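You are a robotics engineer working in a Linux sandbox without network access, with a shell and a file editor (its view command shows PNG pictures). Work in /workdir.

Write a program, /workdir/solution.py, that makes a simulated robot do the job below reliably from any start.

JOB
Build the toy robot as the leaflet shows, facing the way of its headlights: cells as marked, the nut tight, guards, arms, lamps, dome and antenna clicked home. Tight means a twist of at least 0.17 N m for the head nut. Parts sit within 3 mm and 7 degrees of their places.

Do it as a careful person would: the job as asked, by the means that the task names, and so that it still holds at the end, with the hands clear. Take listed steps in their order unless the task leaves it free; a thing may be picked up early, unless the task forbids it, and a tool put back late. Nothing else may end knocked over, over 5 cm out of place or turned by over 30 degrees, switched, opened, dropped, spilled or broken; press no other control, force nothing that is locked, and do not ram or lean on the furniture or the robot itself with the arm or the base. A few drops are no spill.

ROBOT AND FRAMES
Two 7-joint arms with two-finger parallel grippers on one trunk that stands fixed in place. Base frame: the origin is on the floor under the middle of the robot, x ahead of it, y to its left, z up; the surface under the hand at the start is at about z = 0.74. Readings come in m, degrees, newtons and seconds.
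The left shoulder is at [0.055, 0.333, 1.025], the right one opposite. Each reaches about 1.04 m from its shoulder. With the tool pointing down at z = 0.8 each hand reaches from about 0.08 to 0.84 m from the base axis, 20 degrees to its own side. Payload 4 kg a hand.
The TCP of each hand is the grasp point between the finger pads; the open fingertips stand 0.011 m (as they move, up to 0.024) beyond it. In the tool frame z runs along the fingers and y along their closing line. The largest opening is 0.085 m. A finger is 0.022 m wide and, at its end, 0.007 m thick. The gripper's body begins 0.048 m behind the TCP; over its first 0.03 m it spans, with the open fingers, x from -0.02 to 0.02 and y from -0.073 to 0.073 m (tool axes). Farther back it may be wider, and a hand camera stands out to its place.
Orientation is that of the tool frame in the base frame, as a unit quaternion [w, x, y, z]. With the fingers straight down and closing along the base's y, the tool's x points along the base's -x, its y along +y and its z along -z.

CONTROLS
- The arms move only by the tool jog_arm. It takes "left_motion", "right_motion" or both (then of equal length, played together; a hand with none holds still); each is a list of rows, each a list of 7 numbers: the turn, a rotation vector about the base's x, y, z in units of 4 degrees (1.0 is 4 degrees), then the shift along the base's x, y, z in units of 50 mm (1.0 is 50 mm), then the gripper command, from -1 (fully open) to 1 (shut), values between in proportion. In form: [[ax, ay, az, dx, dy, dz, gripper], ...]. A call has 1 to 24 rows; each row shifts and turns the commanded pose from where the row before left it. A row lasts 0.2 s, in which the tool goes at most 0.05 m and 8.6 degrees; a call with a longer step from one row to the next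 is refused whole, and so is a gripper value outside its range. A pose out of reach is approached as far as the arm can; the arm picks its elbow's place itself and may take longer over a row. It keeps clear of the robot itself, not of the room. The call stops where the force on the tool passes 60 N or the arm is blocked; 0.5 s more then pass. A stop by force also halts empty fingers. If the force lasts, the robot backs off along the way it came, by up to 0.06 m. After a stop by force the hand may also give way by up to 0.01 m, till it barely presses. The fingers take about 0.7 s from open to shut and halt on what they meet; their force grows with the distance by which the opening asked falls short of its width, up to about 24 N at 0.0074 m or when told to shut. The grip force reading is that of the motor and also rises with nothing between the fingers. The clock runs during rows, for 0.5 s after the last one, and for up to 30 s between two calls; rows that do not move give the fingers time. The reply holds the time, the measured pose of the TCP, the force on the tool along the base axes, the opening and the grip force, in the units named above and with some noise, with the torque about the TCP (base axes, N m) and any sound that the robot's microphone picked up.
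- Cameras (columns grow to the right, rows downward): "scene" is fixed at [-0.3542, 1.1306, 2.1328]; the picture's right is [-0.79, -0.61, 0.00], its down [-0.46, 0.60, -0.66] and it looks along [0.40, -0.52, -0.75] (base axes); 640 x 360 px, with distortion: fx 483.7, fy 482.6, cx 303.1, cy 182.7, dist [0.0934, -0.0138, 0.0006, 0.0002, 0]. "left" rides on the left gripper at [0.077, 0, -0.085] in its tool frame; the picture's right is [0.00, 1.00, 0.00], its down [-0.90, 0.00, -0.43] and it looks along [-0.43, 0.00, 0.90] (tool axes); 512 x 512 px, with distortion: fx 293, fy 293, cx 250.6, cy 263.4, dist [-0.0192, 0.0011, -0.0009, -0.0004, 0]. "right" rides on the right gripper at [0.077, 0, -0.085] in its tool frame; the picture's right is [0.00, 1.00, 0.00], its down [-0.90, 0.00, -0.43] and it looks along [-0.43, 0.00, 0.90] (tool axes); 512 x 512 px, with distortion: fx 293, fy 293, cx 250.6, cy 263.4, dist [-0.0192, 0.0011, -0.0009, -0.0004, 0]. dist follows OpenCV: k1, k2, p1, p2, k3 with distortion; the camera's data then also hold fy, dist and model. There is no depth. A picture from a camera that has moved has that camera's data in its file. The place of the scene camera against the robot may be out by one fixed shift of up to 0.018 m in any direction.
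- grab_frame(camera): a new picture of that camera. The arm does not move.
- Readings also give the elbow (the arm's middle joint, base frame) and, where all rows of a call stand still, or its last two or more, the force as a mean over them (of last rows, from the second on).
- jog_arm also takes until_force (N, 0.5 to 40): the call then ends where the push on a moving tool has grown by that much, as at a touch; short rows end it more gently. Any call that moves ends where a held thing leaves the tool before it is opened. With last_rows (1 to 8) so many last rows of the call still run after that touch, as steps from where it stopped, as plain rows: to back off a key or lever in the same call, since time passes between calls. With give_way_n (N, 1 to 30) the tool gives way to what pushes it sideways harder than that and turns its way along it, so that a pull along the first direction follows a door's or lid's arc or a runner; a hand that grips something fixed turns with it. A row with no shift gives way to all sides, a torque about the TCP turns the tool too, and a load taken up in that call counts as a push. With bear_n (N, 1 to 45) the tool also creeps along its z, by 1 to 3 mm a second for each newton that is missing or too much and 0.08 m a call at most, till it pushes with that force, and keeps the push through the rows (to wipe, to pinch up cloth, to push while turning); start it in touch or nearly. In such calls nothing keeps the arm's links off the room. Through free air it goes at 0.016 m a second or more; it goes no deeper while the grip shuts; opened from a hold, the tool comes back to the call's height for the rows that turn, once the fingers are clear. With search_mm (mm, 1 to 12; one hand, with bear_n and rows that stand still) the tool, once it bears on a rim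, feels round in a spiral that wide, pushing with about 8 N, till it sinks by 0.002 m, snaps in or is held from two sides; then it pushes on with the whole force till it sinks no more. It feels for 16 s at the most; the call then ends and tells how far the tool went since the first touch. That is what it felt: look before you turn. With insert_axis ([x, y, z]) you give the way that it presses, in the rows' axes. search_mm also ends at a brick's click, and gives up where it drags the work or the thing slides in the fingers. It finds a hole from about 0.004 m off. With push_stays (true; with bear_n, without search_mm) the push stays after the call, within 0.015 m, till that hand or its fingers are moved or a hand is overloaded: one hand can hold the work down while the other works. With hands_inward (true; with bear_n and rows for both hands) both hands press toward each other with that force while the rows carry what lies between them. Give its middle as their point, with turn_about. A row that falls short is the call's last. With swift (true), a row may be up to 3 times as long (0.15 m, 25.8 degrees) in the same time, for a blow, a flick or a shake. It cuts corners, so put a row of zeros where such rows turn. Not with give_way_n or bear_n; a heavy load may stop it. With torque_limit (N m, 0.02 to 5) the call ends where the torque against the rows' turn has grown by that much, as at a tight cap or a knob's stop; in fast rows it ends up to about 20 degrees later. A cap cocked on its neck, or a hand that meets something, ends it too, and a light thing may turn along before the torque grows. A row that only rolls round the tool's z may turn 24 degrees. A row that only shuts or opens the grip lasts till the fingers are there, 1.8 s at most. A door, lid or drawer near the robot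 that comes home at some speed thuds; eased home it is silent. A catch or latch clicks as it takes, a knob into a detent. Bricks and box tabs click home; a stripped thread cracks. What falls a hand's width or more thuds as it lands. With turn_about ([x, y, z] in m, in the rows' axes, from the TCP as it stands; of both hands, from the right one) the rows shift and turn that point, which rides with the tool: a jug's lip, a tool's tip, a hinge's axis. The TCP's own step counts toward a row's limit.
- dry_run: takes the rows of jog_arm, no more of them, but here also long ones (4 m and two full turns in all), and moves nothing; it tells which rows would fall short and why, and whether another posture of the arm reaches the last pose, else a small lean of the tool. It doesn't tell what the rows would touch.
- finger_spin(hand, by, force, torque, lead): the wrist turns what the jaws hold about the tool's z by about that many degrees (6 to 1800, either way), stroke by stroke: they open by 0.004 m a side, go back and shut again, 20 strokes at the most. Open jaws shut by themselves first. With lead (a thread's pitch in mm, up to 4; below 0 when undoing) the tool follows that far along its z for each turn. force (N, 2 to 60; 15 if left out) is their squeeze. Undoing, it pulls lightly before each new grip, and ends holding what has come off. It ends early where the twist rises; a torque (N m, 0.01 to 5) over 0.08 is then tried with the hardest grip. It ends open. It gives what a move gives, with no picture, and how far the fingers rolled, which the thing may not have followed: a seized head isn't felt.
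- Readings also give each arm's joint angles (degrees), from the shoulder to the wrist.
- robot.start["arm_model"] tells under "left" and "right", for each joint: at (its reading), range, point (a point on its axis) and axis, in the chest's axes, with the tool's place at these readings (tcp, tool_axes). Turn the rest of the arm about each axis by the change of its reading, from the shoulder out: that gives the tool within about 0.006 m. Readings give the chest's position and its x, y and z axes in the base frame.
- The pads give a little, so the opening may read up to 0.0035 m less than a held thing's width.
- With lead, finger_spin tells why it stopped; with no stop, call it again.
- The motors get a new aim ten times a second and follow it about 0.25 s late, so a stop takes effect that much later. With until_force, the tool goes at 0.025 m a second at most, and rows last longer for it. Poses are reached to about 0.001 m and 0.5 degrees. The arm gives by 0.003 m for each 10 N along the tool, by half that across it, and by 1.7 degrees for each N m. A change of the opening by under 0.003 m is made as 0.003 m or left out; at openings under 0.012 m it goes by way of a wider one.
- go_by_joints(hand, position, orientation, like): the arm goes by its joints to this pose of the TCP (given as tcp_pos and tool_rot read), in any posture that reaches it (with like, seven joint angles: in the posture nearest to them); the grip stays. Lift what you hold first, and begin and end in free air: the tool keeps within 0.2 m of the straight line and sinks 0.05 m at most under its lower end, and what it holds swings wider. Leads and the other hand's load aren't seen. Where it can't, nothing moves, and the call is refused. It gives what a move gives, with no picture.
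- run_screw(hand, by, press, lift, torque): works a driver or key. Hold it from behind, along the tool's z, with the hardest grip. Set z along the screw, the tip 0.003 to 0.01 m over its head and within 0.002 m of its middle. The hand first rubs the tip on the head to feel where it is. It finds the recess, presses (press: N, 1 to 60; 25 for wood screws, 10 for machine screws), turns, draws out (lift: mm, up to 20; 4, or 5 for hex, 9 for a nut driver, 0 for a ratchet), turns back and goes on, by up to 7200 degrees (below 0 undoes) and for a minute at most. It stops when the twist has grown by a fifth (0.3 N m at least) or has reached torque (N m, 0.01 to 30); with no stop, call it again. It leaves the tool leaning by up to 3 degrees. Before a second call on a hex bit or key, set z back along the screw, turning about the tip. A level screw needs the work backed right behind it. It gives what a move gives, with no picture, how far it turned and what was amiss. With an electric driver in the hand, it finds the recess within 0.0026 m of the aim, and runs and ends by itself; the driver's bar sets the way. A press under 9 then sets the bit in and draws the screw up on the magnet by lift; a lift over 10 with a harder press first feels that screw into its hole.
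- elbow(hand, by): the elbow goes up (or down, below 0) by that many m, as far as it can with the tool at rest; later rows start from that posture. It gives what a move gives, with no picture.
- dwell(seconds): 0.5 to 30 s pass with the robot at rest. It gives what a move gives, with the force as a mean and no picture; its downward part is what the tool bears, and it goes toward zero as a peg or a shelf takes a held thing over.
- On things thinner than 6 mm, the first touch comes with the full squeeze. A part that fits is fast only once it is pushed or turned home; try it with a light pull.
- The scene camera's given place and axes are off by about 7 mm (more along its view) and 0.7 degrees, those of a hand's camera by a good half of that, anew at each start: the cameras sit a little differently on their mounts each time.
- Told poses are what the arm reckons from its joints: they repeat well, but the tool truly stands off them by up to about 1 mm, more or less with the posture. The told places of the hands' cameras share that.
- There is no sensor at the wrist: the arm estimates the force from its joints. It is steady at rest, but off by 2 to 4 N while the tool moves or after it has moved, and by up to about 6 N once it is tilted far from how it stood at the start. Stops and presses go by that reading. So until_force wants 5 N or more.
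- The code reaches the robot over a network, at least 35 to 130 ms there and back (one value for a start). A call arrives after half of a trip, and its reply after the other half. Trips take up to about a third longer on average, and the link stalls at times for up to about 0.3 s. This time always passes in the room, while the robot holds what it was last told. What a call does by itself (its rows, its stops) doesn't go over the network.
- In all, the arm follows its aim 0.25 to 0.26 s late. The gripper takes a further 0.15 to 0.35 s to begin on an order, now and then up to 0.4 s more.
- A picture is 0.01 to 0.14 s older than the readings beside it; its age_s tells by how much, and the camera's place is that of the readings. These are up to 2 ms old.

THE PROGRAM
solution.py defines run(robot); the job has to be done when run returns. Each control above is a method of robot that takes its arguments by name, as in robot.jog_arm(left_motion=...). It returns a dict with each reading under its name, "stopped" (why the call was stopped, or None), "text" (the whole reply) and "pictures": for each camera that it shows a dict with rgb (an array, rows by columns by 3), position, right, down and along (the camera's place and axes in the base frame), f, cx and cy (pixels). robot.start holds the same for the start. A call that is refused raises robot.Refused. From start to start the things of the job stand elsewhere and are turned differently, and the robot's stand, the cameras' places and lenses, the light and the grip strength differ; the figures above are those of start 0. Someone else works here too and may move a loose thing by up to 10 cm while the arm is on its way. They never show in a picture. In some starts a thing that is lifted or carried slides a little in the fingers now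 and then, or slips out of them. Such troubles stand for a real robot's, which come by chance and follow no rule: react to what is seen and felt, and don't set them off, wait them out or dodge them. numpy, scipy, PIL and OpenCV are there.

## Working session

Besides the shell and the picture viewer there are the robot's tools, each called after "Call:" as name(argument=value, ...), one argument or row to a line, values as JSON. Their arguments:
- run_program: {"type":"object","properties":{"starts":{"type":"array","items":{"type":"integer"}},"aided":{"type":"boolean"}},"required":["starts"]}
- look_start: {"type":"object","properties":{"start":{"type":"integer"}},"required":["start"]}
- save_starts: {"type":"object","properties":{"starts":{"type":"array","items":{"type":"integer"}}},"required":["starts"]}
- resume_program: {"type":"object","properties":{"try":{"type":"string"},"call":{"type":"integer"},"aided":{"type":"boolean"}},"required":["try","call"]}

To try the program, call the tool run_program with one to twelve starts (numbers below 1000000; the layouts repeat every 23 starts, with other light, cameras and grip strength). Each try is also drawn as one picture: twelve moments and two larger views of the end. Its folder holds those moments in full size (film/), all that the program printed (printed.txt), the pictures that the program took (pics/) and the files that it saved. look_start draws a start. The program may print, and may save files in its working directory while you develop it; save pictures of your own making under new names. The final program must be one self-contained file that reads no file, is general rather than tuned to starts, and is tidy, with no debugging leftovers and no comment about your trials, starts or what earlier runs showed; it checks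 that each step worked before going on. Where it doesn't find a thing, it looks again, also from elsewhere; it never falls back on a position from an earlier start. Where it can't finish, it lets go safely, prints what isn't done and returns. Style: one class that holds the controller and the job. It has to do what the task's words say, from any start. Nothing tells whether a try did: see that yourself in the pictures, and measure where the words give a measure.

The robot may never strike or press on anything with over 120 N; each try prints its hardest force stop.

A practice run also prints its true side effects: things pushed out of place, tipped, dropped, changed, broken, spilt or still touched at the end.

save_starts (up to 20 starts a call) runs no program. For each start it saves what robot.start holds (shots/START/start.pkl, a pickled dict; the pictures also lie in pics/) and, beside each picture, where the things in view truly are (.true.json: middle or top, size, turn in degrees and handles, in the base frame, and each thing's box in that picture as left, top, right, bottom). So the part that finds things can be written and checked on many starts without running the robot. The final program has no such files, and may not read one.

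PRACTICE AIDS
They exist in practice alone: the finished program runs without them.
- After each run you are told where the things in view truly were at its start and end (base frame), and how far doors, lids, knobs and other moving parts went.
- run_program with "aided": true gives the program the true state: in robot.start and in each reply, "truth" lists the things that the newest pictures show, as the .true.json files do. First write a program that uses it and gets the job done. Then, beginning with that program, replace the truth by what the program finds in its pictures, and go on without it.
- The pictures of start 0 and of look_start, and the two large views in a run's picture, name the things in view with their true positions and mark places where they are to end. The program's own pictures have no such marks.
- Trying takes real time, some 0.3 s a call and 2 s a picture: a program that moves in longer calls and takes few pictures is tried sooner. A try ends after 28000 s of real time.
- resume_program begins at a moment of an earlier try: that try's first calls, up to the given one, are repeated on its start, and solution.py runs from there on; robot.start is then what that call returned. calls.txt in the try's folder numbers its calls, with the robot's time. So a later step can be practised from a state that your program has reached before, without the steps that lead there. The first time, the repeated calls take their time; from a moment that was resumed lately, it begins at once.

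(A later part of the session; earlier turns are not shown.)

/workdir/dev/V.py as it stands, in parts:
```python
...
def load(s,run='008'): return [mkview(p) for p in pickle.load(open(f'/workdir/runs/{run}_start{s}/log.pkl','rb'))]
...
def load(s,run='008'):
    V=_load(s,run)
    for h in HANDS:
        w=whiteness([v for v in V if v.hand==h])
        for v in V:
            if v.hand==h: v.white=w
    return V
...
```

View /workdir/view/a.png

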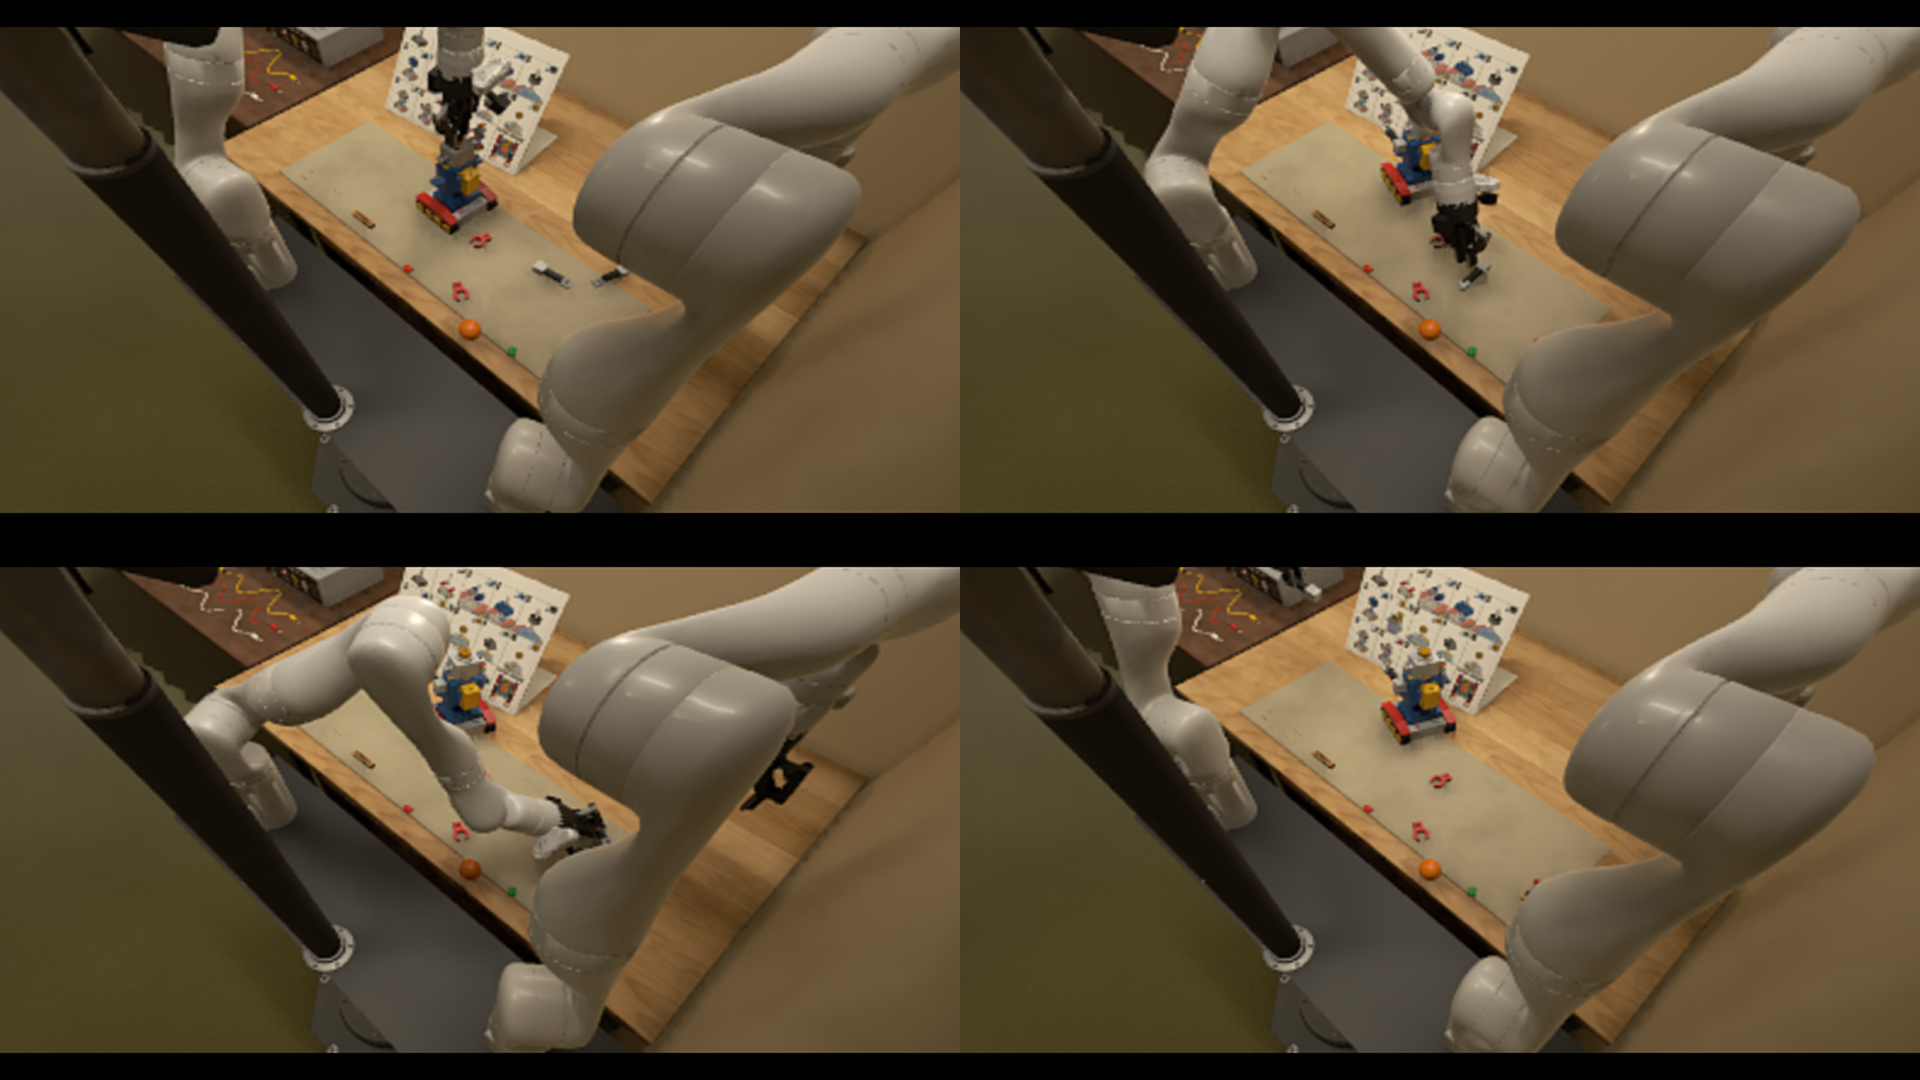

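```bash
cd /workdir; cat src/b_kin.py; cat runs/020_start175/pics/000_scene.json; ls runs/020_start175/pics | sed -n 168,180p; cat runs/020_start175/printed.txt | tail -5
```

```text
# ---------------------------------------------------------------- the arms' kinematics

SIDE = {"left": 1.0, "right": -1.0}
JOINT_LOW = np.array([-175.0, -126.0, -175.0, 2.0, -175.0, -117.0, -175.0])
JOINT_HIGH = np.array([175.0, 126.0, 175.0, 145.0, 175.0, 117.0, 175.0])
UPPER_ARM, FOREARM, WRIST_TO_TCP = 0.4208, 0.3143, 0.3095
MOUNT = pose([0.0769, 0, -0.0847], Rotation.from_euler("zy", [90, -25.5], degrees=True).as_matrix())


def shoulder(hand):
    return np.array([0.06, 0.33 * SIDE[hand], 1.025])


def joint_signs(hand):
    s = SIDE[hand]
    return np.array([-s, 1, s, 1, s, 1, s])


def forward(hand, joints):
    """Tool poses, elbows and wrists for rows of joint angles."""
    s = SIDE[hand]
    a = np.atleast_2d(joints) * joint_signs(hand)
    T = shift(shoulder(hand)) @ turn(2, a[:, 0]) @ turn(1, a[:, 1]) @ shift(0, 0.0117 * s, 0) @ turn(2, a[:, 2])
    T = T @ shift(0, 0, UPPER_ARM) @ turn(1, a[:, 3])
    elbow = T[:, :3, 3]
    T = T @ shift(0, -0.0129 * s, FOREARM) @ turn(2, a[:, 4]) @ turn(1, a[:, 5])
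    return T @ shift(0, 0, WRIST_TO_TCP) @ turn(2, a[:, 6] + 180), elbow, T[:, :3, 3]


def postures(hand, tools):
    """The joint angles that reach the poses with the elbow up; NaN where there are none."""
    tools = np.reshape(tools, (-1, 4, 4))
    wrist = tools[:, :3, 3] - WRIST_TO_TCP * tools[:, :3, 2]
    aim = wrist - shoulder(hand)
    for _ in range(3):
        reach = np.linalg.norm(aim, axis=1, keepdims=True)
        along = aim / reach
        cosine = (UPPER_ARM ** 2 + reach ** 2 - FOREARM ** 2) / (2 * UPPER_ARM * reach)
        near = np.clip(cosine, -0.9999, 0.9999)
        upper = near * along + np.sqrt(1 - near ** 2) * np.cross(along, unit(np.cross(UP, along)))
        a = np.zeros((len(tools), 7))
        a[:, 0] = np.degrees(np.arctan2(along[:, 1], along[:, 0]))
        a[:, 1] = np.degrees(np.arctan2(np.sum(upper[:, :2] * unit(along[:, :2]), axis=1), upper[:, 2]))
        a[:, 3] = angle(upper, aim - UPPER_ARM * upper)
        aim = aim + wrist - forward(hand, a * joint_signs(hand))[2]
    R = np.swapaxes(turn(2, a[:, 0]) @ turn(1, a[:, 1] + a[:, 3]), 1, 2) @ tools
    a[:, 4] = np.degrees(np.arctan2(R[:, 1, 2], R[:, 0, 2]))
    a[:, 5] = np.degrees(np.arccos(np.clip(R[:, 2, 2], -1, 1)))
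    a[:, 6] = np.degrees(np.arctan2(-R[:, 2, 1], R[:, 2, 0]))
    a[np.abs(cosine[:, 0]) > 0.9999] = np.nan
    return a * joint_signs(hand)


def relaxed(hand, tool):
    """A tool pose, leaned a little if the arm would be stretched out at it."""
    axis = unit(np.cross(tool[:3, 2], tool[:3, 3] - shoulder(hand)))
    tools = [nudged(tool, np.r_[0, 0, 0, np.radians(lean) * axis]) for lean in (0, 3, 6, 9)]
    return tools[np.argmax(np.r_[postures(hand, tools[:-1])[:, 3] > 20, True])]


def skeleton(hand, joints):
    """Points of the arm for rows of joint angles: seven of its links (the fifth is the elbow), the wrist, and the hand."""
    tool, elbow, wrist = forward(hand, joints)
    links = [shoulder(hand) + k * (elbow - shoulder(hand)) / 4 for k in range(5)] + [elbow + k * (wrist - elbow) / 3 for k in (1, 2, 3)]
    return np.concatenate([np.stack(links, 1), moved(tool, [(0, 0, -0.2), (0, 0, -0.1), (0, 0, 0), MOUNT[:3, 3]])], axis=1)


def swivel(hand, joints):
    """How far the elbow has swung from its highest place, in degrees."""
    _, elbow, wrist = forward(hand, joints)
    along, upper = unit(wrist[0] - shoulder(hand)), elbow[0] - shoulder(hand)
    across = unit(np.cross(UP, along))
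    return np.degrees(np.arctan2(upper @ across, upper @ np.cross(along, across)))


def follow(hand, joints, tools):
    """The postures of an arm that follows the poses with the least motion of its joints."""
    track, probe = [], np.r_[np.zeros((1, 7)), 0.01 * np.eye(7)]
    for goal in list(tools) + [tools[-1]]:
        T = forward(hand, joints + probe)[0]
        spin = T[1:, :3, :3] @ T[0, :3, :3].T
        slopes = np.c_[T[1:, :3, 3] - T[0, :3, 3], spin[:, 2, 1], spin[:, 0, 2], spin[:, 1, 0]].T / 0.01
        joints = joints + slopes.T @ np.linalg.solve(slopes @ slopes.T + 1e-9 * np.eye(6), offset(goal, T[0]))
        track.append(joints)
    track = np.array(track[:-2] + track[-1:])
    track[np.linalg.norm(forward(hand, track)[0][:, :3, 3] - np.array(tools)[:, :3, 3], axis=1) > 0.02] = np.nan
    return track


def sweep(hand, first, last):
    """Tool poses, at most a row apart, of an arm that goes straight by its joints from one posture to another."""
    shares = np.linspace(0, 1, 17)
    tools = forward(hand, first + np.outer(shares, last - first))[0]
    ways = np.linalg.norm(np.diff(tools[:, :3, 3], axis=0), axis=1)
    turns = np.degrees(Rotation.from_matrix(tools[1:, :3, :3] @ np.swapaxes(tools[:-1, :3, :3], 1, 2)).magnitude())
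    rows = np.r_[0, np.cumsum(np.maximum(np.maximum(ways / 0.036, turns / 7.8), np.abs(last - first).max() / 160 + 1e-6))]
    return forward(hand, first + np.outer(np.interp(eased(rows[-1]) * rows[-1], rows, shares), last - first))[0]
{"position": [-0.0772, -0.3196, 1.6513], "right": [0.6948, -0.7192, 0.0], "down": [-0.6107, -0.59, -0.5282], "along": [0.3798, 0.367, -0.8491], "f": 340.5, "cx": 303.1, "cy": 182.7, "fy": 339.7, "dist": [0.0934, -0.0138, 0.0006, 0.0002, 0], "model": "radial", "age_s": 0.077}185_left.png
190_left.json
190_left.png
199_left.json
199_left.png
205_left.json
205_left.png
221_left.json
221_left.png
229_left.json
229_left.png
240_right.json
240_right.png
right arm: the arm slipped out of the fingers
right arm: the toy is not where it was
right arm: the arm has shifted too far in the fingers
LEFT ['right arm', 'left claw', 'right claw', 'green lamp', 'red lamp', 'dome', 'antenna']
t=2649 cpu=385
```

```bash
cd /workdir; sed -n 1,260p src/i_room.py
```

```text
# ---------------------------------------------------------------- room for the arms

HOVER = 0.018
RELIEF_STEP, RELIEF_LOW, RELIEF_SIZE = 1.5 * MM, np.array([-0.05, -0.8]), (760, 1150)
MARGINS = ((1.5, 0.8), (4.5, 1.8), (9.0, 2.5), (18.0, 6.0))
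FINGER_FINES, BODY_FINES = (np.inf, 0.7, 0.2, 0.0), (np.inf, np.inf, 0.8, 0.3)
PARKS = {"left": pose((0.40, 0.57, 1.09), downward(-150)), "right": pose((0.44, -0.30, 1.09), downward(180))}
VIAS = np.array([pose((x, y, z), downward(180)) for x in (0.3, 0.42, 0.56) for y in np.arange(-0.25, 0.56, 0.16) for z in (0.96, 1.1)])


def relief_cells(points):
    cells = ((points[..., :2] - RELIEF_LOW.astype(np.float32)) / RELIEF_STEP + 0.5).astype(np.int32)
    return np.ravel_multi_index((cells[..., 0], cells[..., 1]), RELIEF_SIZE, mode="clip")


def room_round(mat, bodies, joints, **rules):
    """The height of all that stands about, once for each margin (sideways, upwards) of the hand and once for the
    arm's links, and the places of the two arms. The rules are the floor under which a hand doesn't travel, the spots
    that are barred to a hand, and whether a hand is laden, and so has to keep away from the bench's edge."""
    heights = np.full(RELIEF_SIZE, TABLE_TOP, np.float32)
    pixels = lambda corners: np.int32((moved(mat, np.c_[corners, np.zeros(4)])[:, 1::-1] - RELIEF_LOW[::-1]) / RELIEF_STEP + 0.5)
    wall = oblong(1.5, 0.5) - (0, 0.5 - BENCH[0, 1])
    cv2.fillConvexPoly(heights, pixels(oblong(*MAT_HALF) * MM), MAT_TOP)
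    cv2.fillConvexPoly(heights, pixels(wall), 2.0)
    points = np.concatenate([moved(T, shape.cloud) for shape, T in bodies])
    np.maximum.at(heights.reshape(-1), relief_cells(points), points[:, 2].astype(np.float32))
    disc = lambda radius: cv2.getStructuringElement(cv2.MORPH_ELLIPSE, (2 * round(radius * MM / RELIEF_STEP) + 1,) * 2)
    links = cv2.fillConvexPoly(cv2.dilate(heights, np.ones_like(disc(55))) + 0.055, pixels(wall + (0, 0.11)), 2.0)
    return Record(layers=[cv2.dilate(heights, disc(sideways)) + upwards * MM for sideways, upwards in MARGINS], links=links,
                  mat=mat, arms={hand: skeleton(hand, joints[hand])[0] for hand in HANDS}, **rules)


def strain(room, hand, joints):
    """How awkward postures are; infinite where the arm may not go."""
    points = skeleton(hand, np.nan_to_num(joints))
    spare = np.minimum(joints - JOINT_LOW, JOINT_HIGH - joints) - (0, 0, 0, 3, 0, 4, 0)
    allowed = (spare.min(1) > 2) & (points[:, 4, 1] < 0.62) & (points[:, 4, 2] > 1.12) & (points[:, 7, 0] > 0.17)
    allowed &= np.all(points[:, 2:7, 2] > room.links.take(relief_cells(points[:, 2:7])), axis=1)
    allowed &= cdist(points.reshape(-1, 3), room.arms[OTHER[hand]]).reshape(len(points), -1).min(1) > 0.16
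    cramped = np.sum(np.maximum(1 - spare / (30, 30, 30, 20, 30, 18, 40), 0) ** 2, axis=1)
    wrist = 3 * np.maximum(1 - np.abs(joints[:, 5]) / 30, 0) ** 2 + 2 * np.maximum(1 - spare[:, 5] / 9, 0) ** 2
    return np.where(allowed, cramped + wrist, np.inf)


def reach_cost(room, hand, tools):
    return strain(room, hand, postures(hand, tools))


def hand_boxes(narrow, wide):
    """Boxes (x, y, z ranges in mm, the side of +y) that hold the fingers, and the rest, between two openings."""
    near, far, tip = narrow / MM / 2, wide / MM / 2, finger_tip(narrow) / MM
    fingers = [((-11, 11), (near, far + 6.7), (tip - 37.5, tip)), ((-9, 9), (far + 6, far + 13), (tip - 38, tip - 6))]
    body = [((-19, 19), (near, far + 18), (tip - 60, tip - 38)), ((-14, 14), (far + 18, far + 31), (-60, tip - 44)),
            ((-20, 20), (0, 40), (-98, -48)), ((-14, 14), (40, max(62, far + 31)), (-95, -57)),
            ((-37, 37), (0, 30), (-180, -95)), ((-55, -37), (0, 15), (-120, -79)), ((37, 97), (0, 15), (-115, -80)),
            ((0, 80), (0, 47), (-158, -135)), ((-44, 44), (0, 44), (-350, -180))]
    return np.array(fingers), np.array(body)


def box_points(boxes, spacings):
    """Points all over the boxes and their mirror images."""
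    points = []
    for box, spacing in zip(boxes, spacings):
        grid = np.stack(np.meshgrid(*[np.linspace(*ends, int(np.ptp(ends) / spacing) + 2) for ends in box]), -1).reshape(-1, 3)
        points.append(grid[np.any((grid[..., None] == box) & (box != 0), axis=(1, 2))])
    points = np.concatenate(points)
    return np.float32(np.r_[points, points * (1, -1, 1)] * MM)


@functools.cache
def hand_probes(narrow, wide):
    """Point sets of the hand with their fines; the first sets are few, to refuse most poses quickly."""
    fingers, body = hand_boxes(narrow, wide)
    fingers, body = box_points(fingers, (6, 8)), box_points(body, (13, 14, 14, 14, 16, 14, 14, 18, 32))
    return [(fingers[::7], FINGER_FINES[:1]), (body[::11], BODY_FINES[:2]), (fingers, FINGER_FINES), (body, BODY_FINES)]


def hand_points(*widths):
    """Points of the hand for the openings that span the given ones."""
    return np.concatenate([points for points, _ in hand_probes(round(min(widths), 3), round(max(widths), 3))[2:]])


def crowding(room, probes, tools):
    """The fines for tool poses that come near to something; infinite where they touch it."""
    cost = np.zeros(len(tools))
    for points, fines in probes:
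        alive = np.flatnonzero(np.isfinite(cost))
        for chunk in np.array_split(alive, 1 + len(alive) * len(points) // 200000):
            world = moved(np.float32(tools[chunk]), points)
            cells = relief_cells(world)
            for heights, fine in zip(room.layers, fines):
                cost[chunk] += np.where(np.any(world[..., 2] < heights.take(cells), axis=1), fine, 0)
    return cost


def unobstructed(room, points, tools):
    """Whether points that ride with the tool keep a wide margin at each of its poses, and stay over the floor."""
    world = moved(np.float32(tools), np.float32(points))
    return np.all(world[..., 2] > np.maximum(room.layers[-1].take(relief_cells(world)), room.floor) + 6 * MM, axis=1)


def brink(room, places):
    """The fines for carrying something to places near the bench's edge."""
    return room.laden * np.maximum(1.5 - 12 * inland(room.mat, places), 0)


def exits(room, hand, tool, points, widest):
    """Poses in the open that lie in a straight line from a tool pose, with their costs; the cheapest first. Upwards
    and backwards the tool may right itself, and brush what it is beside already; no line meets anything else."""
    righting, shares = offset(aligning(tool[:3, 2], -UP), np.eye(4))[3:], np.linspace(0, 1, 25)
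    ways = [np.r_[0.24 * direction, part * righting] for direction in (UP, -tool[:3, 2]) for part in (0, 1)]
    ways += [np.r_[0.24 * slope(yaw, descent), 0, 0, 0] for yaw in range(0, 360, 45) for descent in (-55, -15)]
    options = []
    for k, way in enumerate(ways):
        line = np.array([nudged(tool, share * way) for share in shares])
        fines, reach = crowding(room, [(points, (4, 0.4, 0.05))], line), reach_cost(room, hand, line)
        meets = np.cumsum(fines >= 4) > np.cumsum(np.cumprod(fines >= 4) * ((shares == 0) | (k < 4)))
        cost = np.cumsum(fines + 0.03 + 0.3 * np.isinf(reach)) + 0.2 * (k > 0) + np.where(shares > 0, reach, min(reach[0], 2))
        cost += brink(room, line[:, :3, 3])
        free = np.flatnonzero(unobstructed(room, widest, line) & np.isfinite(cost) & ~meets & (shares >= 0.16 * (k > 0)))
        options += [(cost[i], line[i]) for i in free[:1 if k else None:5]]
    return sorted(options, key=lambda option: option[0])[:8]


def route(room, hand, joints, start, goal, loads):
    """Legs of tool poses: out into the open, across, and in to the goal; None if there is no way. The loads are
    the points that ride with the tool on these three stretches."""
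    outs, backs = exits(room, hand, start, *loads[:2]), exits(room, hand, goal, loads[2], loads[1])
    if not outs or not backs:
        return None
    vias = postures(hand, VIAS)
    vias[:, 6] = (joints[6] + postures(hand, goal)[0, 6]) / 2
    vias = vias[np.isfinite(strain(room, hand, vias))]
    nodes = np.nan_to_num(np.r_[[follow(hand, joints, between(start, tool, 0.03))[-1] for _, tool in outs],
                                postures(hand, [tool for _, tool in backs]), vias[unobstructed(room, loads[1], forward(hand, vias)[0])]])
    places = forward(hand, nodes)[0][:, :3, 3]
    weights = cdist(places, places) + cdist(nodes, nodes, "chebyshev") / 300 + 0.2 + 0.5 * brink(room, places)
    tolls = np.add.outer([cost for cost, _ in outs], [cost for cost, _ in backs])

    @functools.cache
    def leg(first, last):
        tools = sweep(hand, nodes[first], nodes[last])
        if unobstructed(room, loads[1][::2], tools).all():
            track = follow(hand, nodes[first], tools)
            if np.isfinite(strain(room, hand, track)[min(4, len(track) - 1):]).all() and np.abs(track[-1] - nodes[last]).max() < 100:
                return list(tools)
        weights[first, last] = np.inf
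        return None

    for _ in range(400):
        lengths, before = dijkstra(weights, indices=range(len(outs)), return_predecessors=True)
        totals = lengths[:, len(outs):len(outs) + len(backs)] + tolls
        if np.isinf(totals.min()):
            break
        out, back = np.unravel_index(np.argmin(totals), totals.shape)
        chain = [len(outs) + back]
        while chain[0] != out:
            chain.insert(0, before[out, chain[0]])
        legs = [leg(first, last) for first, last in zip(chain, chain[1:])]
        if all(legs):
            return [between(start, outs[out][1], 0.014), *legs, between(backs[back][1], goal, 0.012)]
    return None


def hidden(room, tools, points):
    """Whether something stands between points and the camera at tool poses."""
    lines = points[..., None, :] + np.linspace(0.1, 0.9, 17)[:, None] * ((tools @ MOUNT)[..., :3, 3] - points)[..., None, :]
    return np.any(lines[..., 2] < room.layers[0].take(relief_cells(lines)), axis=-1)


def viewpoints(room, hand, point, distance, directions):
    """Tool poses that show a point from a distance, and what they cost; best when seen along one of the directions."""
    tools = downward(*np.reshape(np.meshgrid(np.arange(0, 360, 15), (0, 12, 24, 36)), (2, -1)))
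    sights = (tools @ turn(1, 8) @ MOUNT)[:, :3, 2]
    tools[:, :3, 3] = point - distance * sights - tools[:, :3, :3] @ MOUNT[:3, 3]
    astray = angle(sights[:, None], np.reshape(directions, (-1, 3))).min(1)
    return tools, np.where(unobstructed(room, hand_points(0.085), tools), reach_cost(room, hand, tools) + (astray / 20) ** 2, np.inf)


# ---------------------------------------------------------------- ways to hold a part

def pinch(axis, width, spans, cost=0.0, middle=0.0):
    """Pads that close along an axis on a patch, given by its ranges (mm) along the two other axes."""
    ranges = [*spans[:axis], (middle, middle), *spans[axis:]]
    patch = np.stack(np.meshgrid(*[np.linspace(*ends, int(np.ptp(ends) / 2) + 1) for ends in ranges]), -1).reshape(-1, 3)
    frame = shift(patch.mean(0) * MM) @ (turn(2, 90), np.eye(4), turn(0, 90))[axis]
    return Record(frame=frame, width=width * MM, patch=moved(inverse(frame), patch * MM), cost=cost)


def rolled(grip, degrees, width, cost):
    """A pinch turned about the part's x axis."""
    return Record(frame=grip.frame @ turn(0, degrees), width=width * MM, patch=grip.patch, cost=cost)


ROUGH = 1.5  # the cost of a pinch that is only good for moving a part on the mat
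BELLOWS, FLANKS = pinch(1, 16.9, ((13, 52), (10.6, 10.6))), pinch(1, 23, ((-26, 26), (0, 13)))
LAMP = [pinch(1, 14.4, ((0, 0), (0, 12))), pinch(2, 19.3, ((-4, 4), (-4, 4)), ROUGH, 9.65)]
PINCHES = {
    "guard": [FLANKS, pinch(2, 13, ((-24, 24), (-11, 11)), ROUGH, 6.5)] + [rolled(FLANKS, a, 25.9, ROUGH) for a in (-20, 20)],
    "cell": [pinch(2, 50, ((-9, 9), (-9, 9))), pinch(1, 25.6, ((0, 0), (-23, 23)), ROUGH)],
    "cover": [pinch(0, 66, ((-38, 38), (0, 21))), pinch(2, 34, ((-14, 14), (-14, 14)), ROUGH, 17)],
    "waist ring": [pinch(1, 45.5, ((0, 0), (0, 18))), pinch(2, 17.8, ((-16, 16), (-16, 16)), ROUGH, 8.9)],
    "torso": [pinch(0, 46, ((-34, 34), (51, 68))), pinch(2, 68, ((-22, 22), (-36, 36)), ROUGH, 34)],
    "backpack": [pinch(1, 36, ((-6, 6), (0, 50))), pinch(0, 29, ((-14, 14), (0, 50)), ROUGH, 4.5)],
    "panel": [pinch(1, 52, ((-2, 2), (38, 54))), pinch(1, 52, ((-2, 2), (4, 22)), ROUGH)],
    "neck ring": [pinch(1, 33.4, ((0, 0), (0, 12))), pinch(2, 12, ((-12, 12), (-12, 12)), ROUGH, 6)],
    "head": [pinch(0, 46, ((-22, 22), (0, 38))), pinch(2, 43.8, ((-12, 12), (-12, 12)), ROUGH, 21.9)],
    "nut": [pinch(1, 24.6, ((0, 0), (4, 17))), pinch(2, 17.3, ((-6, 6), (-6, 6)), ROUGH, 8.65)],
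    "arm": [BELLOWS, pinch(1, 17.8, ((54, 73), (1, 10)), 0.8)] + [rolled(BELLOWS, a, 16.9, 1.2) for a in (-90, -68, -45, -22, 22, 45, 68)],
    "claw": [pinch(1, 18, ((-9, 6), (0, 12))), pinch(1, 32, ((22, 22), (0, 12)), ROUGH), pinch(2, 12, ((-9, 30), (-9, 9)), ROUGH, 6),
             pinch(0, 45.3, ((-2, 2), (0, 12)), ROUGH, 13.65)],
    "antenna": [pinch(1, 13.5, ((0, 0), (12, 28))), pinch(1, 10, ((0, 0), (85, 89)), 0.8)],
    "dome": [pinch(1, 41.6, ((0, 0), (0, 21)))],
    "green lamp": LAMP, "red lamp": LAMP}


def openings(width):
    """A roomy and a tight opening of the fingers round a part."""
    return min(width + 11 * MM, 0.085), max(width + 5.5 * MM, 13 * MM)


@functools.cache
def holds(name, index):
    """Tool poses in a part's frame for one of its pinches, and their costs."""
    grip, shape = PINCHES[name][index], SHAPES[name]
    tip = finger_tip(grip.width)
    fingers, body = hand_boxes(grip.width + 0.6 * MM, grip.width + 2 * MM)
    boxes = np.r_[fingers + [(-1.5, 1.5), (0, 0), (0, 1.5)], body[:7] + [(-4, 4), (-3, 4), (-4, 4)]] * MM
    cloud = shape.cloud[::1 + len(shape.cloud) // 1200]
    tools, costs = [], []
    pitches, flips = range(0, 360, 9), (0, 180)
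    if KINDS[name].spins == ROUND:
        pitches, flips = ((0, 7.5), flips) if abs(grip.frame[2, 1]) > 0.5 else (pitches, (0,))
    for pitch, flip in itertools.product(pitches, flips):
        spun = turn(1, pitch) @ turn(2, flip)
        patch = moved(spun.T, grip.patch)[:, ::2]
        step = max(2 * MM, np.ptp(patch[:, 0]) / 14)
        across = step * np.arange(np.ceil((patch[:, 0].min() - 6 * MM) / step), (patch[:, 0].max() + 6 * MM) / step)
        deep = np.arange(patch[:, 1].min() + 3.2 * MM, min(patch[:, 1].max() + 5 * MM, patch[:, 1].min() + 45 * MM), 1.5 * MM)
        tips = np.stack(np.meshgrid(across, deep), -1).reshape(-1, 2)
        inside = np.abs(patch - tips[:, None] + (0, 18.75 * MM))
        cover = np.clip(np.min((11 * MM, 18.75 * MM) - inside, axis=2) / (3.5 * MM), 0, 1)
        size = cover.sum(1) * (2 if np.ptp(grip.patch, axis=0)[::2].min() < 5 * MM else 0.3)
        tips, cover, size = tips[size > 3], cover[size > 3], size[size > 3]
        centre = cover @ patch / cover.sum(1, keepdims=True)
        lever = np.linalg.norm(centre - moved(inverse(grip.frame @ spun), shape.middle)[::2], axis=1)
        cost = grip.cost + 8 / size + lever / (40 * MM) + (np.abs(centre[:, 0] - tips[:, 0]) / (9 * MM)) ** 2
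        if name == "arm":
            cost += 2 * (inverse(grip.frame @ spun)[0, 3] < tips[:, 0])  # the fingers would hide its socket
        if name == "panel":
            cost += spun[0, 0] < -0.3  # the camera would see only its back
        local = moved(inverse(grip.frame @ spun), cloud)
        places = np.c_[tips[:, 0], np.zeros(len(tips)), tips[:, 1] - tip]
        for box in boxes:
            points = local[(np.abs(local[:, 1]) > box[1, 0]) & (np.abs(local[:, 1]) < box[1, 1])]
            x, z = (points[:, k] - places[:, k:k + 1] for k in (0, 2))
            cost[np.any((x > box[0, 0]) & (x < box[0, 1]) & (z > box[2, 0]) & (z < box[2, 1]), axis=1)] = np.inf
        tools += [grip.frame @ spun @ shift(place) for place in places[cost < 4.5]]
```

```bash
cd /workdir; python - <<'E'
import re,glob,numpy as np
rows=[]
for f in sorted(glob.glob('runs/01[2-9]_*/log.txt')+glob.glob('runs/02*/log.txt')):
    take=None; n=0
    for l in open(f):
        m=re.match(r'  take (.*?) (left|right) cost.*tip \[(.*)\]',l)
        if m: take=(m.group(1),m.group(3)); n=0
        m=re.match(r'    v(\d+) held \[(.*?) \| (.*?)\] m=(\S+)',l)
        if m and take:
            d=np.array(m.group(2).split(),float); r=np.array(m.group(3).split(),float)
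            rows.append((f[5:-8],int(m.group(1)),take[0],take[1],n,np.linalg.norm(d),np.linalg.norm(r),m.group(2),m.group(3),m.group(4))); n+=1
print(len(rows), sum(r[4]==0 for r in rows))
for r in rows:
    if (r[5]>5 or r[6]>9): print(*r[:5],'|',*r[7:])
E
```

```text
1587 749
012_start108 51 panel  0. 18. 45. 0 | 3.0 0.0 -5.5 -0.0 0.9 0.1 1.07
012_start108 53 panel  0. 18. 45. 2 | 4.9 0.0 -5.2 -0.0 -0.2 0.0 1.08
012_start108 59 panel -0. 17. 45. 0 | 1.4 -0.9 -8.6 1.9 2.5 -0.3 0.68
012_start108 60 panel -0. 17. 45. 1 | -4.9 0.2 -10.1 -0.1 -3.4 0.6 0.81
012_start113 75 arm 40.  0.  8. 2 | -3.7 -0.1 3.4 -0.6 0.7 -0.5 0.96
012_start98 75 arm 40.  0.  7. 1 | 2.0 0.5 -5.7 -0.1 6.9 0.8 0.86
012_start98 76 arm 40.  0.  7. 2 | -2.4 -0.2 -1.4 0.6 12.5 -0.2 0.96
012_start98 81 arm 40.  0.  7. 1 | 3.1 0.4 -5.3 0.0 4.5 0.7 0.86
012_start98 82 arm 40.  0.  7. 2 | -1.7 -0.1 -1.1 0.4 10.8 -0.0 0.89
019_start146 104 red lamp  3.  0. 14. 0 | 0.7 0.1 -5.1 0.1 0.4 -0.1 1.11
020_start165 100 green lamp 3. 0. 3. 0 | 3.4 0.0 -4.8 -0.1 1.2 -0.1 1.14
020_start167 34 cover  0. -4. 14. 0 | 4.0 0.1 5.4 -0.2 1.7 0.0 1.15
020_start175 49 panel -2. -0. 43. 0 | 0.6 -0.1 6.6 0.4 -1.5 0.1 1.10
020_start175 84 arm 63.  0.  4. 0 | -0.5 0.8 22.0 0.2 -28.3 1.3 0.84
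020_start175 141 arm 40.  0.  8. 0 | -5.4 0.8 8.2 -0.5 -43.1 2.2 0.90
020_start182 56 neck ring -0.  0.  4. 0 | -0.8 0.0 -7.7 0.5 -4.0 0.1 0.70
```

```bash
cd /workdir; sed -n 1,75p runs/020_start173/log.txt | cut -c1-200 | grep -v "held\|lowered\|taken"; python - <<'E'
import pickle,glob
for run,ns in (('020_start162',range(1,10)),('020_start173',range(1,30))):
  last=None
  for n in ns:
    for f in glob.glob('/workdir/runs/%s/v%03d_*.pkl'%(run,n))[:1]:
        d=pickle.load(open(f,'rb'))
        t=[x['centre'] for x in (d['truth'] or []) if 'base' in x['name']]
        if t and t!=last: print(run,n, d['tag'], t, d['tool'][:3,3].round(2)); last=t
E
```

```text
faults ['left arm']
    study base
    v9 inspect [-13.3 -62.9 0.4 | 0.1 -0.1 -1.7] m=1.04 lead 1.3 3.0 plain 
survey t=106 cpu=44 base [ 0.4  -0.04] 179 missing [] unsure ['green lamp']
== left guard  #49 t=106 cpu=44 mb=216
  take guard left cost 2.1 lean 16/9 open 34 at [0.52 0.02 0.75] up 15->0 tip [19.  0.  5.]
    v10 inspect [-0.2 -0.8 0.2 | -0.1 0.3 0.0] m=1.14 lead 3.4 9.3 plain 
    v11 toy [1.1 0.5 0.1 | 0.1 -0.0 -0.0] m=1.04 
    v12 toy [0.0 0.5 0.4 | 0.0 0.1 0.0] m=1.07 
    v13 toy [0.0 -0.3 -0.1 | -0.0 0.0 -0.0] m=1.06 
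      #84 t=167 jog_arm {'bear_n': 24}  F=[-6.   5.  24.3] z=817.0 w=23.1 | heard: snap
    v14 toy [0.1 -0.1 -0.5 | -0.0 -0.0 0.0] m=1.06 
  v14 CHECK left guard home=True fast=True [-0.3 0.3 0.7 | -0.1 -0.1 -0.1] m=1.11 lead 22.7 ev 5721
== right guard  #88 t=173 cpu=49 mb=228
  take guard right cost 2.7 lean 18/18 open 28 at [ 0.31 -0.12  0.75] up 1->0 tip [12.  0.  6.]
    v15 inspect [0.0 -0.3 -0.2 | 0.7 -0.1 -0.1] m=1.15 lead 3.9 6.4 plain 
    v16 toy [0.6 -0.3 0.1 | -0.2 0.1 0.0] m=1.02 
    v17 toy [-0.2 -0.0 0.0 | -0.0 0.0 -0.1] m=0.98 
      #118 t=225 jog_arm {'bear_n': 24}  F=[-4.8 -3.7 23.8] z=817.0 w=22.8 | heard: snap
    v18 toy [-0.1 0.1 -0.1 | 0.1 0.0 0.0] m=1.03 
  v18 CHECK right guard home=True fast=True [-0.2 -0.2 0.2 | 0.2 -0.2 -0.2] m=1.13 lead 21.8 ev 5108
== right cell  #122 t=231 cpu=53 mb=228
  take cell right cost 1.9 lean 1/30 open 61 at [0.24 0.31 0.76] up 89->90 tip [ 2. -0. -0.]
    v19 inspect [-1.3 -0.1 -0.1 | 0.0 0.2 -0.2] m=1.11 lead 4.9 8.0 plain 
    v20 toy [-0.9 0.7 0.8 | -0.0 -0.2 -0.1] m=0.97 
    v21 toy [-0.1 -0.2 -0.4 | -0.2 0.1 0.0] m=0.96 
    v22 toy [0.0 -0.0 0.3 | 0.0 -0.0 -0.0] m=1.01 
  v22 CHECK right cell home=True fast=False [0.2 0.7 -0.0 | -0.0 0.0 0.5] m=1.04 lead 5.2 ev 1833
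== left cell  #152 t=275 cpu=57 mb=232
  take cell right cost 2.8 lean 23/53 open 61 at [0.28 0.42 0.76] up 89->90 tip [-6. -1.  0.]
    v23 inspect [-0.8 -0.4 0.2 | -0.0 -0.1 -0.0] m=1.15 lead 3.9 7.4 plain 
    TRAVEL FAILED right [ 0.4  -0.06  0.84] [130.3 -458.4 34.7 | -74.0 12.8 12.8] [76.7 60.3  5.9 57.2 -5.5 40.4  1.8] [[56.09 63.16 -0.   63.94 25.7  99.54 25.75]]
  !! SETBACK RuntimeError('the right hand found no way') ['place', 'reach']
== left cell  #164 t=295 cpu=60 mb=232
  SET DOWN cell [0.42 0.09 0.76]
    v25 inspect [0.1 0.7 0.2 | -0.5 -0.8 0.2] m=1.08 lead 2.6 plain 
  take cell left cost 2.6 lean 8/53 open 61 at [0.42 0.09 0.76] up 89->90 tip [-6. -1.  0.]
    v26 inspect [0.8 -0.7 0.3 | -0.1 -0.1 -0.0] m=1.16 lead 4.0 4.8 plain 
    v27 toy [-0.4 -0.7 0.2 | 0.4 0.1 -0.1] m=0.80 
    v28 toy [1.7 0.6 -0.1 | -0.3 0.6 -0.7] m=0.55 
      #204 t=365 jog_arm {'until_force': 6} row 5 (left hand): touch F=[ 0.2 -0.5  0.7] z=818.8 w=50.1 | 
    v29 toy [-1.8 0.9 0.1 | 0.2 -0.6 0.7] m=0.56 
    v30 toy [0.1 -0.3 -0.2 | -0.1 -0.1 0.0] m=1.04 
  v30 CHECK left cell home=True fast=False [0.4 -0.7 0.4 | 0.0 -0.2 -0.1] m=0.93 lead 6.8 ev 2404
== cover  #217 t=381 cpu=69 mb=244
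  take cover left cost 2.0 lean 45/45 open 77 at [0.36 0.37 0.75] up 0->0 tip [ 0.  1. 11.]
    v31 inspect [0.1 -0.0 -0.1 | -0.1 -0.2 0.1] m=1.16 lead 15.2 22.2 plain 
    v32 toy [-0.2 -0.0 -0.5 | 0.0 0.0 -0.1] m=1.05 
    v33 toy [0.2 0.2 0.0 | 0.0 -0.0 0.0] m=1.02 
    v34 toy [-0.0 0.3 0.2 | -0.0 0.0 0.1] m=0.93 
  v34 CHECK cover home=True fast=False [0.1 0.0 0.1 | 0.3 -0.0 -0.4] m=1.00 lead 8.1 ev 12824
020_start162 1 survey look [[0.518, 0.04, 0.857]] [0.45 0.52 1.06]
020_start162 5 survey look [[0.433, 0.082, 0.857]] [0.51 0.02 1.04]
020_start173 1 survey look [[0.416, 0.019, 0.857]] [0.45 0.52 1.06]
020_start173 5 survey look [[0.403, -0.044, 0.857]] [ 0.41 -0.    1.04]
```

```bash
cd /workdir; python - <<'E'
import re,glob,numpy as np,collections
c=collections.Counter()
for f in sorted(glob.glob('runs/01[2-9]_*/log.txt')+glob.glob('runs/02*/log.txt')):
    L=open(f).read().split('\n')
    for i,l in enumerate(L):
        m=re.match(r'  take arm (left|right) cost (\S+) lean (\S+) open (\d+).* up (\d+)->(\d+) tip \[(.*)\]',l)
        if m:
            tip=np.array(m.group(7).split(),float); nxt=[]
            for k in L[i+1:i+14]:
                if k.startswith('  take') or k.startswith('=='): break
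                nxt.append(k)
            sd=any('SET DOWN' in k for k in nxt[:4]); slip=any('slipped' in k for k in nxt) and not any('INJ' in k for k in nxt)
            c[('end' if tip[0]>53 else 'mid', 'down' if sd else 'toy','slip' if slip else '')]+=1
            if sd and abs(int(m.group(5))-int(m.group(6)))>25:
                ins=[k for k in nxt if 'inspect' in k]
                print(f[5:-8],m.group(1),'cost',m.group(2),'lean',m.group(3),'open',m.group(4),'up',m.group(5),m.group(6),tip,ins[-1][4:70] if len(ins)>1 else nxt[-1][:70])
print(c)
E
sed -n 260,455p src/i_room.py
```

```text
Counter({('mid', 'toy', ''): 70, ('end', 'toy', ''): 20, ('end', 'toy', 'slip'): 1})
        tools += [grip.frame @ spun @ shift(place) for place in places[cost < 4.5]]
        costs += list(cost[cost < 4.5])
    return np.reshape(tools, (-1, 4, 4)), np.array(costs)


def alike(kind, T):
    """The poses in which a part looks as it does at T; a round one has one with a level y axis."""
    spins = kind.spins
    start = np.degrees(np.arctan2(T[2, 1], T[2, 0])) if spins == ROUND and abs(T[2, 2]) < 0.998 else 0
    return T @ turn(2, start + np.arange(spins) * 360 / spins)


def nearest_alike(kind, T, reference):
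    """Of the poses in which a part looks as it does at T, the one nearest to a reference."""
    roll, pitch = heading(inverse(T) @ reference), 360 / kind.spins
    return T @ turn(2, roll if kind.spins == ROUND else pitch * round(roll / pitch))


def backed_off(tool, distance):
    """The tool moved along the direction nearest to up in which open fingers slide off what they held."""
    along = UP - 0.15 * tool[:3, 2] * (abs(tool[2, 1]) > 0.7)
    return shift(distance * unit(along - tool[:3, 1] * (along @ tool[:3, 1]))) @ tool


def lean_cost(up_in_tool):
    lean = np.degrees(np.arccos(np.clip(-up_in_tool, -1, 1)))
    return np.where(lean < 93, 0.35 * np.minimum(lean / 30, (lean / 30) ** 2), np.inf)


def station_costs(room, tools, width, opening, rise):
    """For each hand, the cost of standing at each tool pose and of coming down to it from a height."""
    flat = tools.reshape(-1, 4, 4)
    cost = lean_cost(flat[:, 2, 2])
    alive = np.flatnonzero(np.isfinite(cost))
    cost[alive] += crowding(room, hand_probes(width, opening), flat[alive])
    alive = np.flatnonzero(np.isfinite(cost))
    costs = np.full((len(HANDS), len(flat)), np.inf)
    for k, hand in enumerate(HANDS if len(alive) else ()):
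        costs[k, alive] = cost[alive] + sum(reach_cost(room, hand, shift(up * UP) @ flat[alive]) for up in (0, rise))
    for hand, spot in room.barred:
        costs[HANDS.index(hand)] += 2 * (np.linalg.norm(flat[:, :2, 3] - spot, axis=1) < 0.08)
    return costs.reshape((len(HANDS),) + tools.shape[:-2])


def best_move(part, room, T, goals, fines, rise, exact=None, hands=HANDS):
    """The cheapest way to take a part at T and leave it at one of the goals, which have fines. Holds like those
    that have failed on it cost more. An exact move needs a sure pinch, and one along its axis for the nut; an
    inexact one leaves the sure pinch free."""
    def costs_at(tools, width, rise):
        costs = station_costs(room, tools, width, openings(width)[1], rise)
        costs[[hand not in hands for hand in HANDS]] = np.inf
        for hand, failed in part.shunned:
            costs[HANDS.index(hand)] += np.exp(-np.sum((tools[..., :3, :3] - failed[:3, :3]) ** 2, axis=(2, 3)) / 0.3)
        return costs

    kind, starts, best = part.kind, alike(part.kind, T), Record(cost=np.inf)
    for index, grip in enumerate(PINCHES[kind.name]):
        if exact == (grip.cost == ROUGH):
            continue
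        tools, costs = holds(kind.name, index)
        bound = costs + sum(lean_cost((tools[:, :3, 2] @ places[:, 2, :3].T).min(1)) for places in (starts, goals))
        if exact and kind.name == "nut":
            bound[(tools[:, 2, 2] > -0.999) | (np.abs(tools[:, 0, 3]) > 0.1 * MM)] = np.inf
        for batch in np.array_split(np.argsort(bound), 1 + len(bound) * len(goals) // 1500):
            batch = batch[bound[batch] < min(best.cost - 0.25, 99)]
            put = costs_at(goals @ tools[batch, None], grip.width, rise) + fines - fines.min()
            if exact and kind.name == "antenna":
                put += 1.5 * hidden(room, goals @ tools[batch, None], goals[:, :3, 3] + rise * UP)
            batch, put = batch[np.isfinite(put).any((0, 2))], put[:, np.isfinite(put).any((0, 2))]
            get = costs_at(starts @ tools[batch, None], grip.width, 0.06)
            total = costs[batch] + get.min(2) + put.min(2)
            if total.min(initial=np.inf) < best.cost:
                k, g = np.unravel_index(np.argmin(total), total.shape)
                best = Record(cost=total[k, g], hand=HANDS[k], width=grip.width, hold=tools[batch[g]],
                              start=starts[np.argmin(get[k, g])], goal=np.argmin(put[k, g]))
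    best.cost += fines.min()
    if np.isfinite(best.cost):
        best.goal, (roomy, tight) = goals[best.goal], openings(best.width)
        crowds = [crowding(room, hand_probes(best.width, w), (best.start @ best.hold)[None])[0] for w in (roomy, tight)]
        best.opening = roomy if crowds[0] <= crowds[1] + 0.3 else tight
    return best


def meetings(taker):
    """The poses in which the panel is held out to a hand, which can't take it from the top while it lies flat."""
    return shift(0.5, 0.03, 1.02) @ turn(1, -25) @ turn(2, 90 * SIDE[taker]) @ turn(1, 45) @ turn(2, np.array([0, 180]))


def free_spot(room):
    """A roomy place on the mat that both hands reach well."""
    on_mat = cv2.distanceTransform(np.uint8(np.abs(room.layers[0] - MAT_TOP) < 3 * MM), cv2.DIST_L2, 3)[::4, ::4] * RELIEF_STEP
    space = cv2.distanceTransform(np.uint8(room.layers[0] < MAT_TOP + 3 * MM), cv2.DIST_L2, 3)[::4, ::4] * RELIEF_STEP
    xy = RELIEF_LOW + RELIEF_STEP * np.moveaxis(np.indices(RELIEF_SIZE)[:, ::4, ::4], 0, -1)
    merit = 3 * np.minimum(on_mat, 0.05) + np.minimum(space, 0.11) - 0.15 * np.linalg.norm(xy - (0.42, 0.05), axis=-1)
    return np.r_[xy[np.unravel_index(np.argmax(merit), merit.shape)], MAT_TOP]


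def rights_itself(shape, rest, axis, degrees):
    """Whether a part that is tipped from a rest about one of its axes falls back into it."""
    R = (rest @ turn(axis, np.array([degrees, degrees + 6 * np.sign(degrees)])))[:, 2, :3]
    return np.diff(np.max(R @ (shape.middle - shape.corners).T, axis=1))[0] > 0


def landings(kind, sides, spot, price):
    """Sets of poses in which a part may be let go to rest on one of the sides at a spot, and their fines, which
    include the price of that rest; level ones come first, then tipped ones."""
    for side in sides:
        if kind.name in HOMES and np.ptp(kind.shape.corners @ side[2, :3]) > 0.02:
            continue
        count = 1 if kind.spins == ROUND and abs(side[2, 2]) > 0.5 else 6
        rests = [standing(kind.shape, turn(2, 360 * k / count) @ side, spot) for k in range(count)]
        rests = [(rest, fine) for rest, fine in zip(rests, map(price, rests)) if np.isfinite(fine)]
        for degrees in (0, 18, 30, 42) if rests else ():
            tips = [turn(axis, a) for axis in (0, 1) for a in (-degrees, degrees) if rights_itself(kind.shape, side, axis, a)]
            options = [(shift(drop * UP) @ standing(kind.shape, variant @ tip, spot), fine + drop / (6 * MM))
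                       for rest, fine in rests for variant in (alike(kind, rest)[::2] if kind.spins == ROUND else [rest])
                       for tip in (tips if degrees else [np.eye(4)]) for drop in (0, 3 * MM, 7 * MM)]
            if options:
                yield tuple(map(np.array, zip(*options)))


def side_of(T):
    """The side on which a part at T lies."""
    return min(SIDES, key=lambda side: angle(side[2, :3], T[2, :3]))


def best_stopover(part, room, spot, upright, direct, onward):
    """The cheapest way to set a part down on its upright side at a spot, from where the onward cost is less than the
    direct one; if it can't be stood so, it is brought a step nearer to that."""
    kind, side = part.kind, side_of(part.T)
    choices = [landings(kind, [upright], spot, lambda rest: cost if (cost := onward(rest)) < direct - 1.5 else np.inf)]
    if side is not upright and np.isinf(direct):
        sides = SIDES[1:2] if kind.spins == ROUND else SIDES[1:5] if side is SIDES[5] else [side] + SIDES[1:5]
        choices.append(landings(kind, sides, spot, lambda rest: min(onward(rest), 8)))
    for goals, fines in itertools.chain(*choices):
        move = best_move(part, room, part.T, goals, fines, 0.06)
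        if np.isfinite(move.cost):
            return move
    return Record(cost=np.inf)


def best_press(room, top):
    """The hand and the tool pose in which the shut fingers press best on the origin of a level frame, with their
    tip or with one of its long edges."""
    leans, slides = np.reshape(np.meshgrid((0, -15, 15, -28, 28, -36, 36, -45, 45), (0, -4, 4, -8, 8, -11, 11)), (2, -1))
    contacts = [turn(0, lean) @ shift(slide * MM, -6 * MM * np.sign(lean), -finger_tip(0)) for lean, slide in zip(leans, slides)]
    tools = top @ downward(np.arange(0, 360, 15))[:, None] @ contacts
    costs = station_costs(room, shift(5 * MM * UP) @ tools, 0.0, 0.0, 0.04) + np.abs(leans) / 40 + (slides / 10) ** 2
    k, *best = np.unravel_index(np.argmin(costs), costs.shape)
    return Record(cost=costs.min(), hand=HANDS[k], tool=tools[tuple(best)])


def way_out(room, mat, points):
    """The short level shift that takes the points of a hemmed-in part best away from what stands round it."""
    ways = [way for way in np.c_[circle(14 * MM, 12), np.zeros(12)] if inland(mat, points.mean(0) + 1.6 * way) > 0]
    rises = lambda way: [heights.take(relief_cells(points + way)) - points[:, 2].min() - 6.5 * MM for heights in room.layers]
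    return min(ways, key=lambda way: np.clip(rises(way), 0, 0.01).sum())


# ---------------------------------------------------------------- the leaflet's steps

def fitting(label, name, parent, place, depth, proud=2.5, click=0, slide=0, drop=0, gate=(0, 0), tip=0):
    """A part's seat on its parent, how deep it goes in and how proud of the seat it may stop (mm); at what height to
    press for its click, or if it sticks as it slides; how far it may fall into the seat; from where it must come."""
    return Record(label=label, kind=KINDS[name], parent=parent, seat=shift(np.multiply(place, MM)) @ turn(1, tip),
                  depth=depth * MM, proud=proud * MM, click=click > 0, top=(click + slide) * MM,
                  drops=np.unique(np.linspace(0, drop, 4)) * MM, gate=np.r_[gate, 0] * MM, swings=name == "arm")


STEPS = [
    fitting("left guard", "guard", "base", (0, 57, 40), 8, 4, click=13),
    fitting("right guard", "guard", "base", (0, -57, 40), 8, 4, click=13),
    fitting("right cell", "cell", "base", (0, -23, 41), 12, drop=6, tip=90),
    fitting("left cell", "cell", "base", (0, 23, 41), 12, drop=6, tip=-90),
    fitting("cover", "cover", "base", (0, 0, 40), 178),
    fitting("waist ring", "waist ring", "base", (0, 0, 74), 144),
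    fitting("torso", "torso", "base", (0, 0, 92), 126, drop=9),
    fitting("backpack", "backpack", "torso", (-42.5, 0, 12.5), 38, slide=50, gate=(-5, 0)),
    fitting("panel", "panel", "torso", (25.5, 0, 12), 38, slide=54.3, drop=24, gate=(5, 0)),
    fitting("neck ring", "neck ring", "base", (0, 0, 160), 58),
    fitting("head", "head", "base", (0, 0, 172), 46),
    fitting("nut", "nut", "head", (0, 0, 38), 8, 9),
    fitting("left arm", "arm", "torso", (0, 52, 44), 14, 8, click=22, gate=(0, 10)),
    fitting("right arm", "arm", "torso", (0, -52, 44), 14, 8, click=22, gate=(0, -10)),
    fitting("left claw", "claw", "left arm", (64.2, 0, 10), 13),
    fitting("right claw", "claw", "right arm", (64.2, 0, 10), 13),
    fitting("green lamp", "green lamp", "head", (0, 37, 23.2), 8, 4.5, click=19.3),
    fitting("red lamp", "red lamp", "head", (0, -37, 23.2), 8, 4.5, click=19.3),
    fitting("dome", "dome", "head", (0, 0, 38), 18, 5, click=34),
    fitting("antenna", "antenna", "backpack", (0, 0, 37), 11.5, 5, click=93)]


def seats(step, parent):
    """The poses in which a part may be let go at its step, and their fines."""
    return (np.concatenate([shift(drop * UP) @ alike(step.kind, parent @ step.seat) for drop in step.drops]),
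            np.repeat(step.drops, step.kind.spins) / (12 * MM))
```

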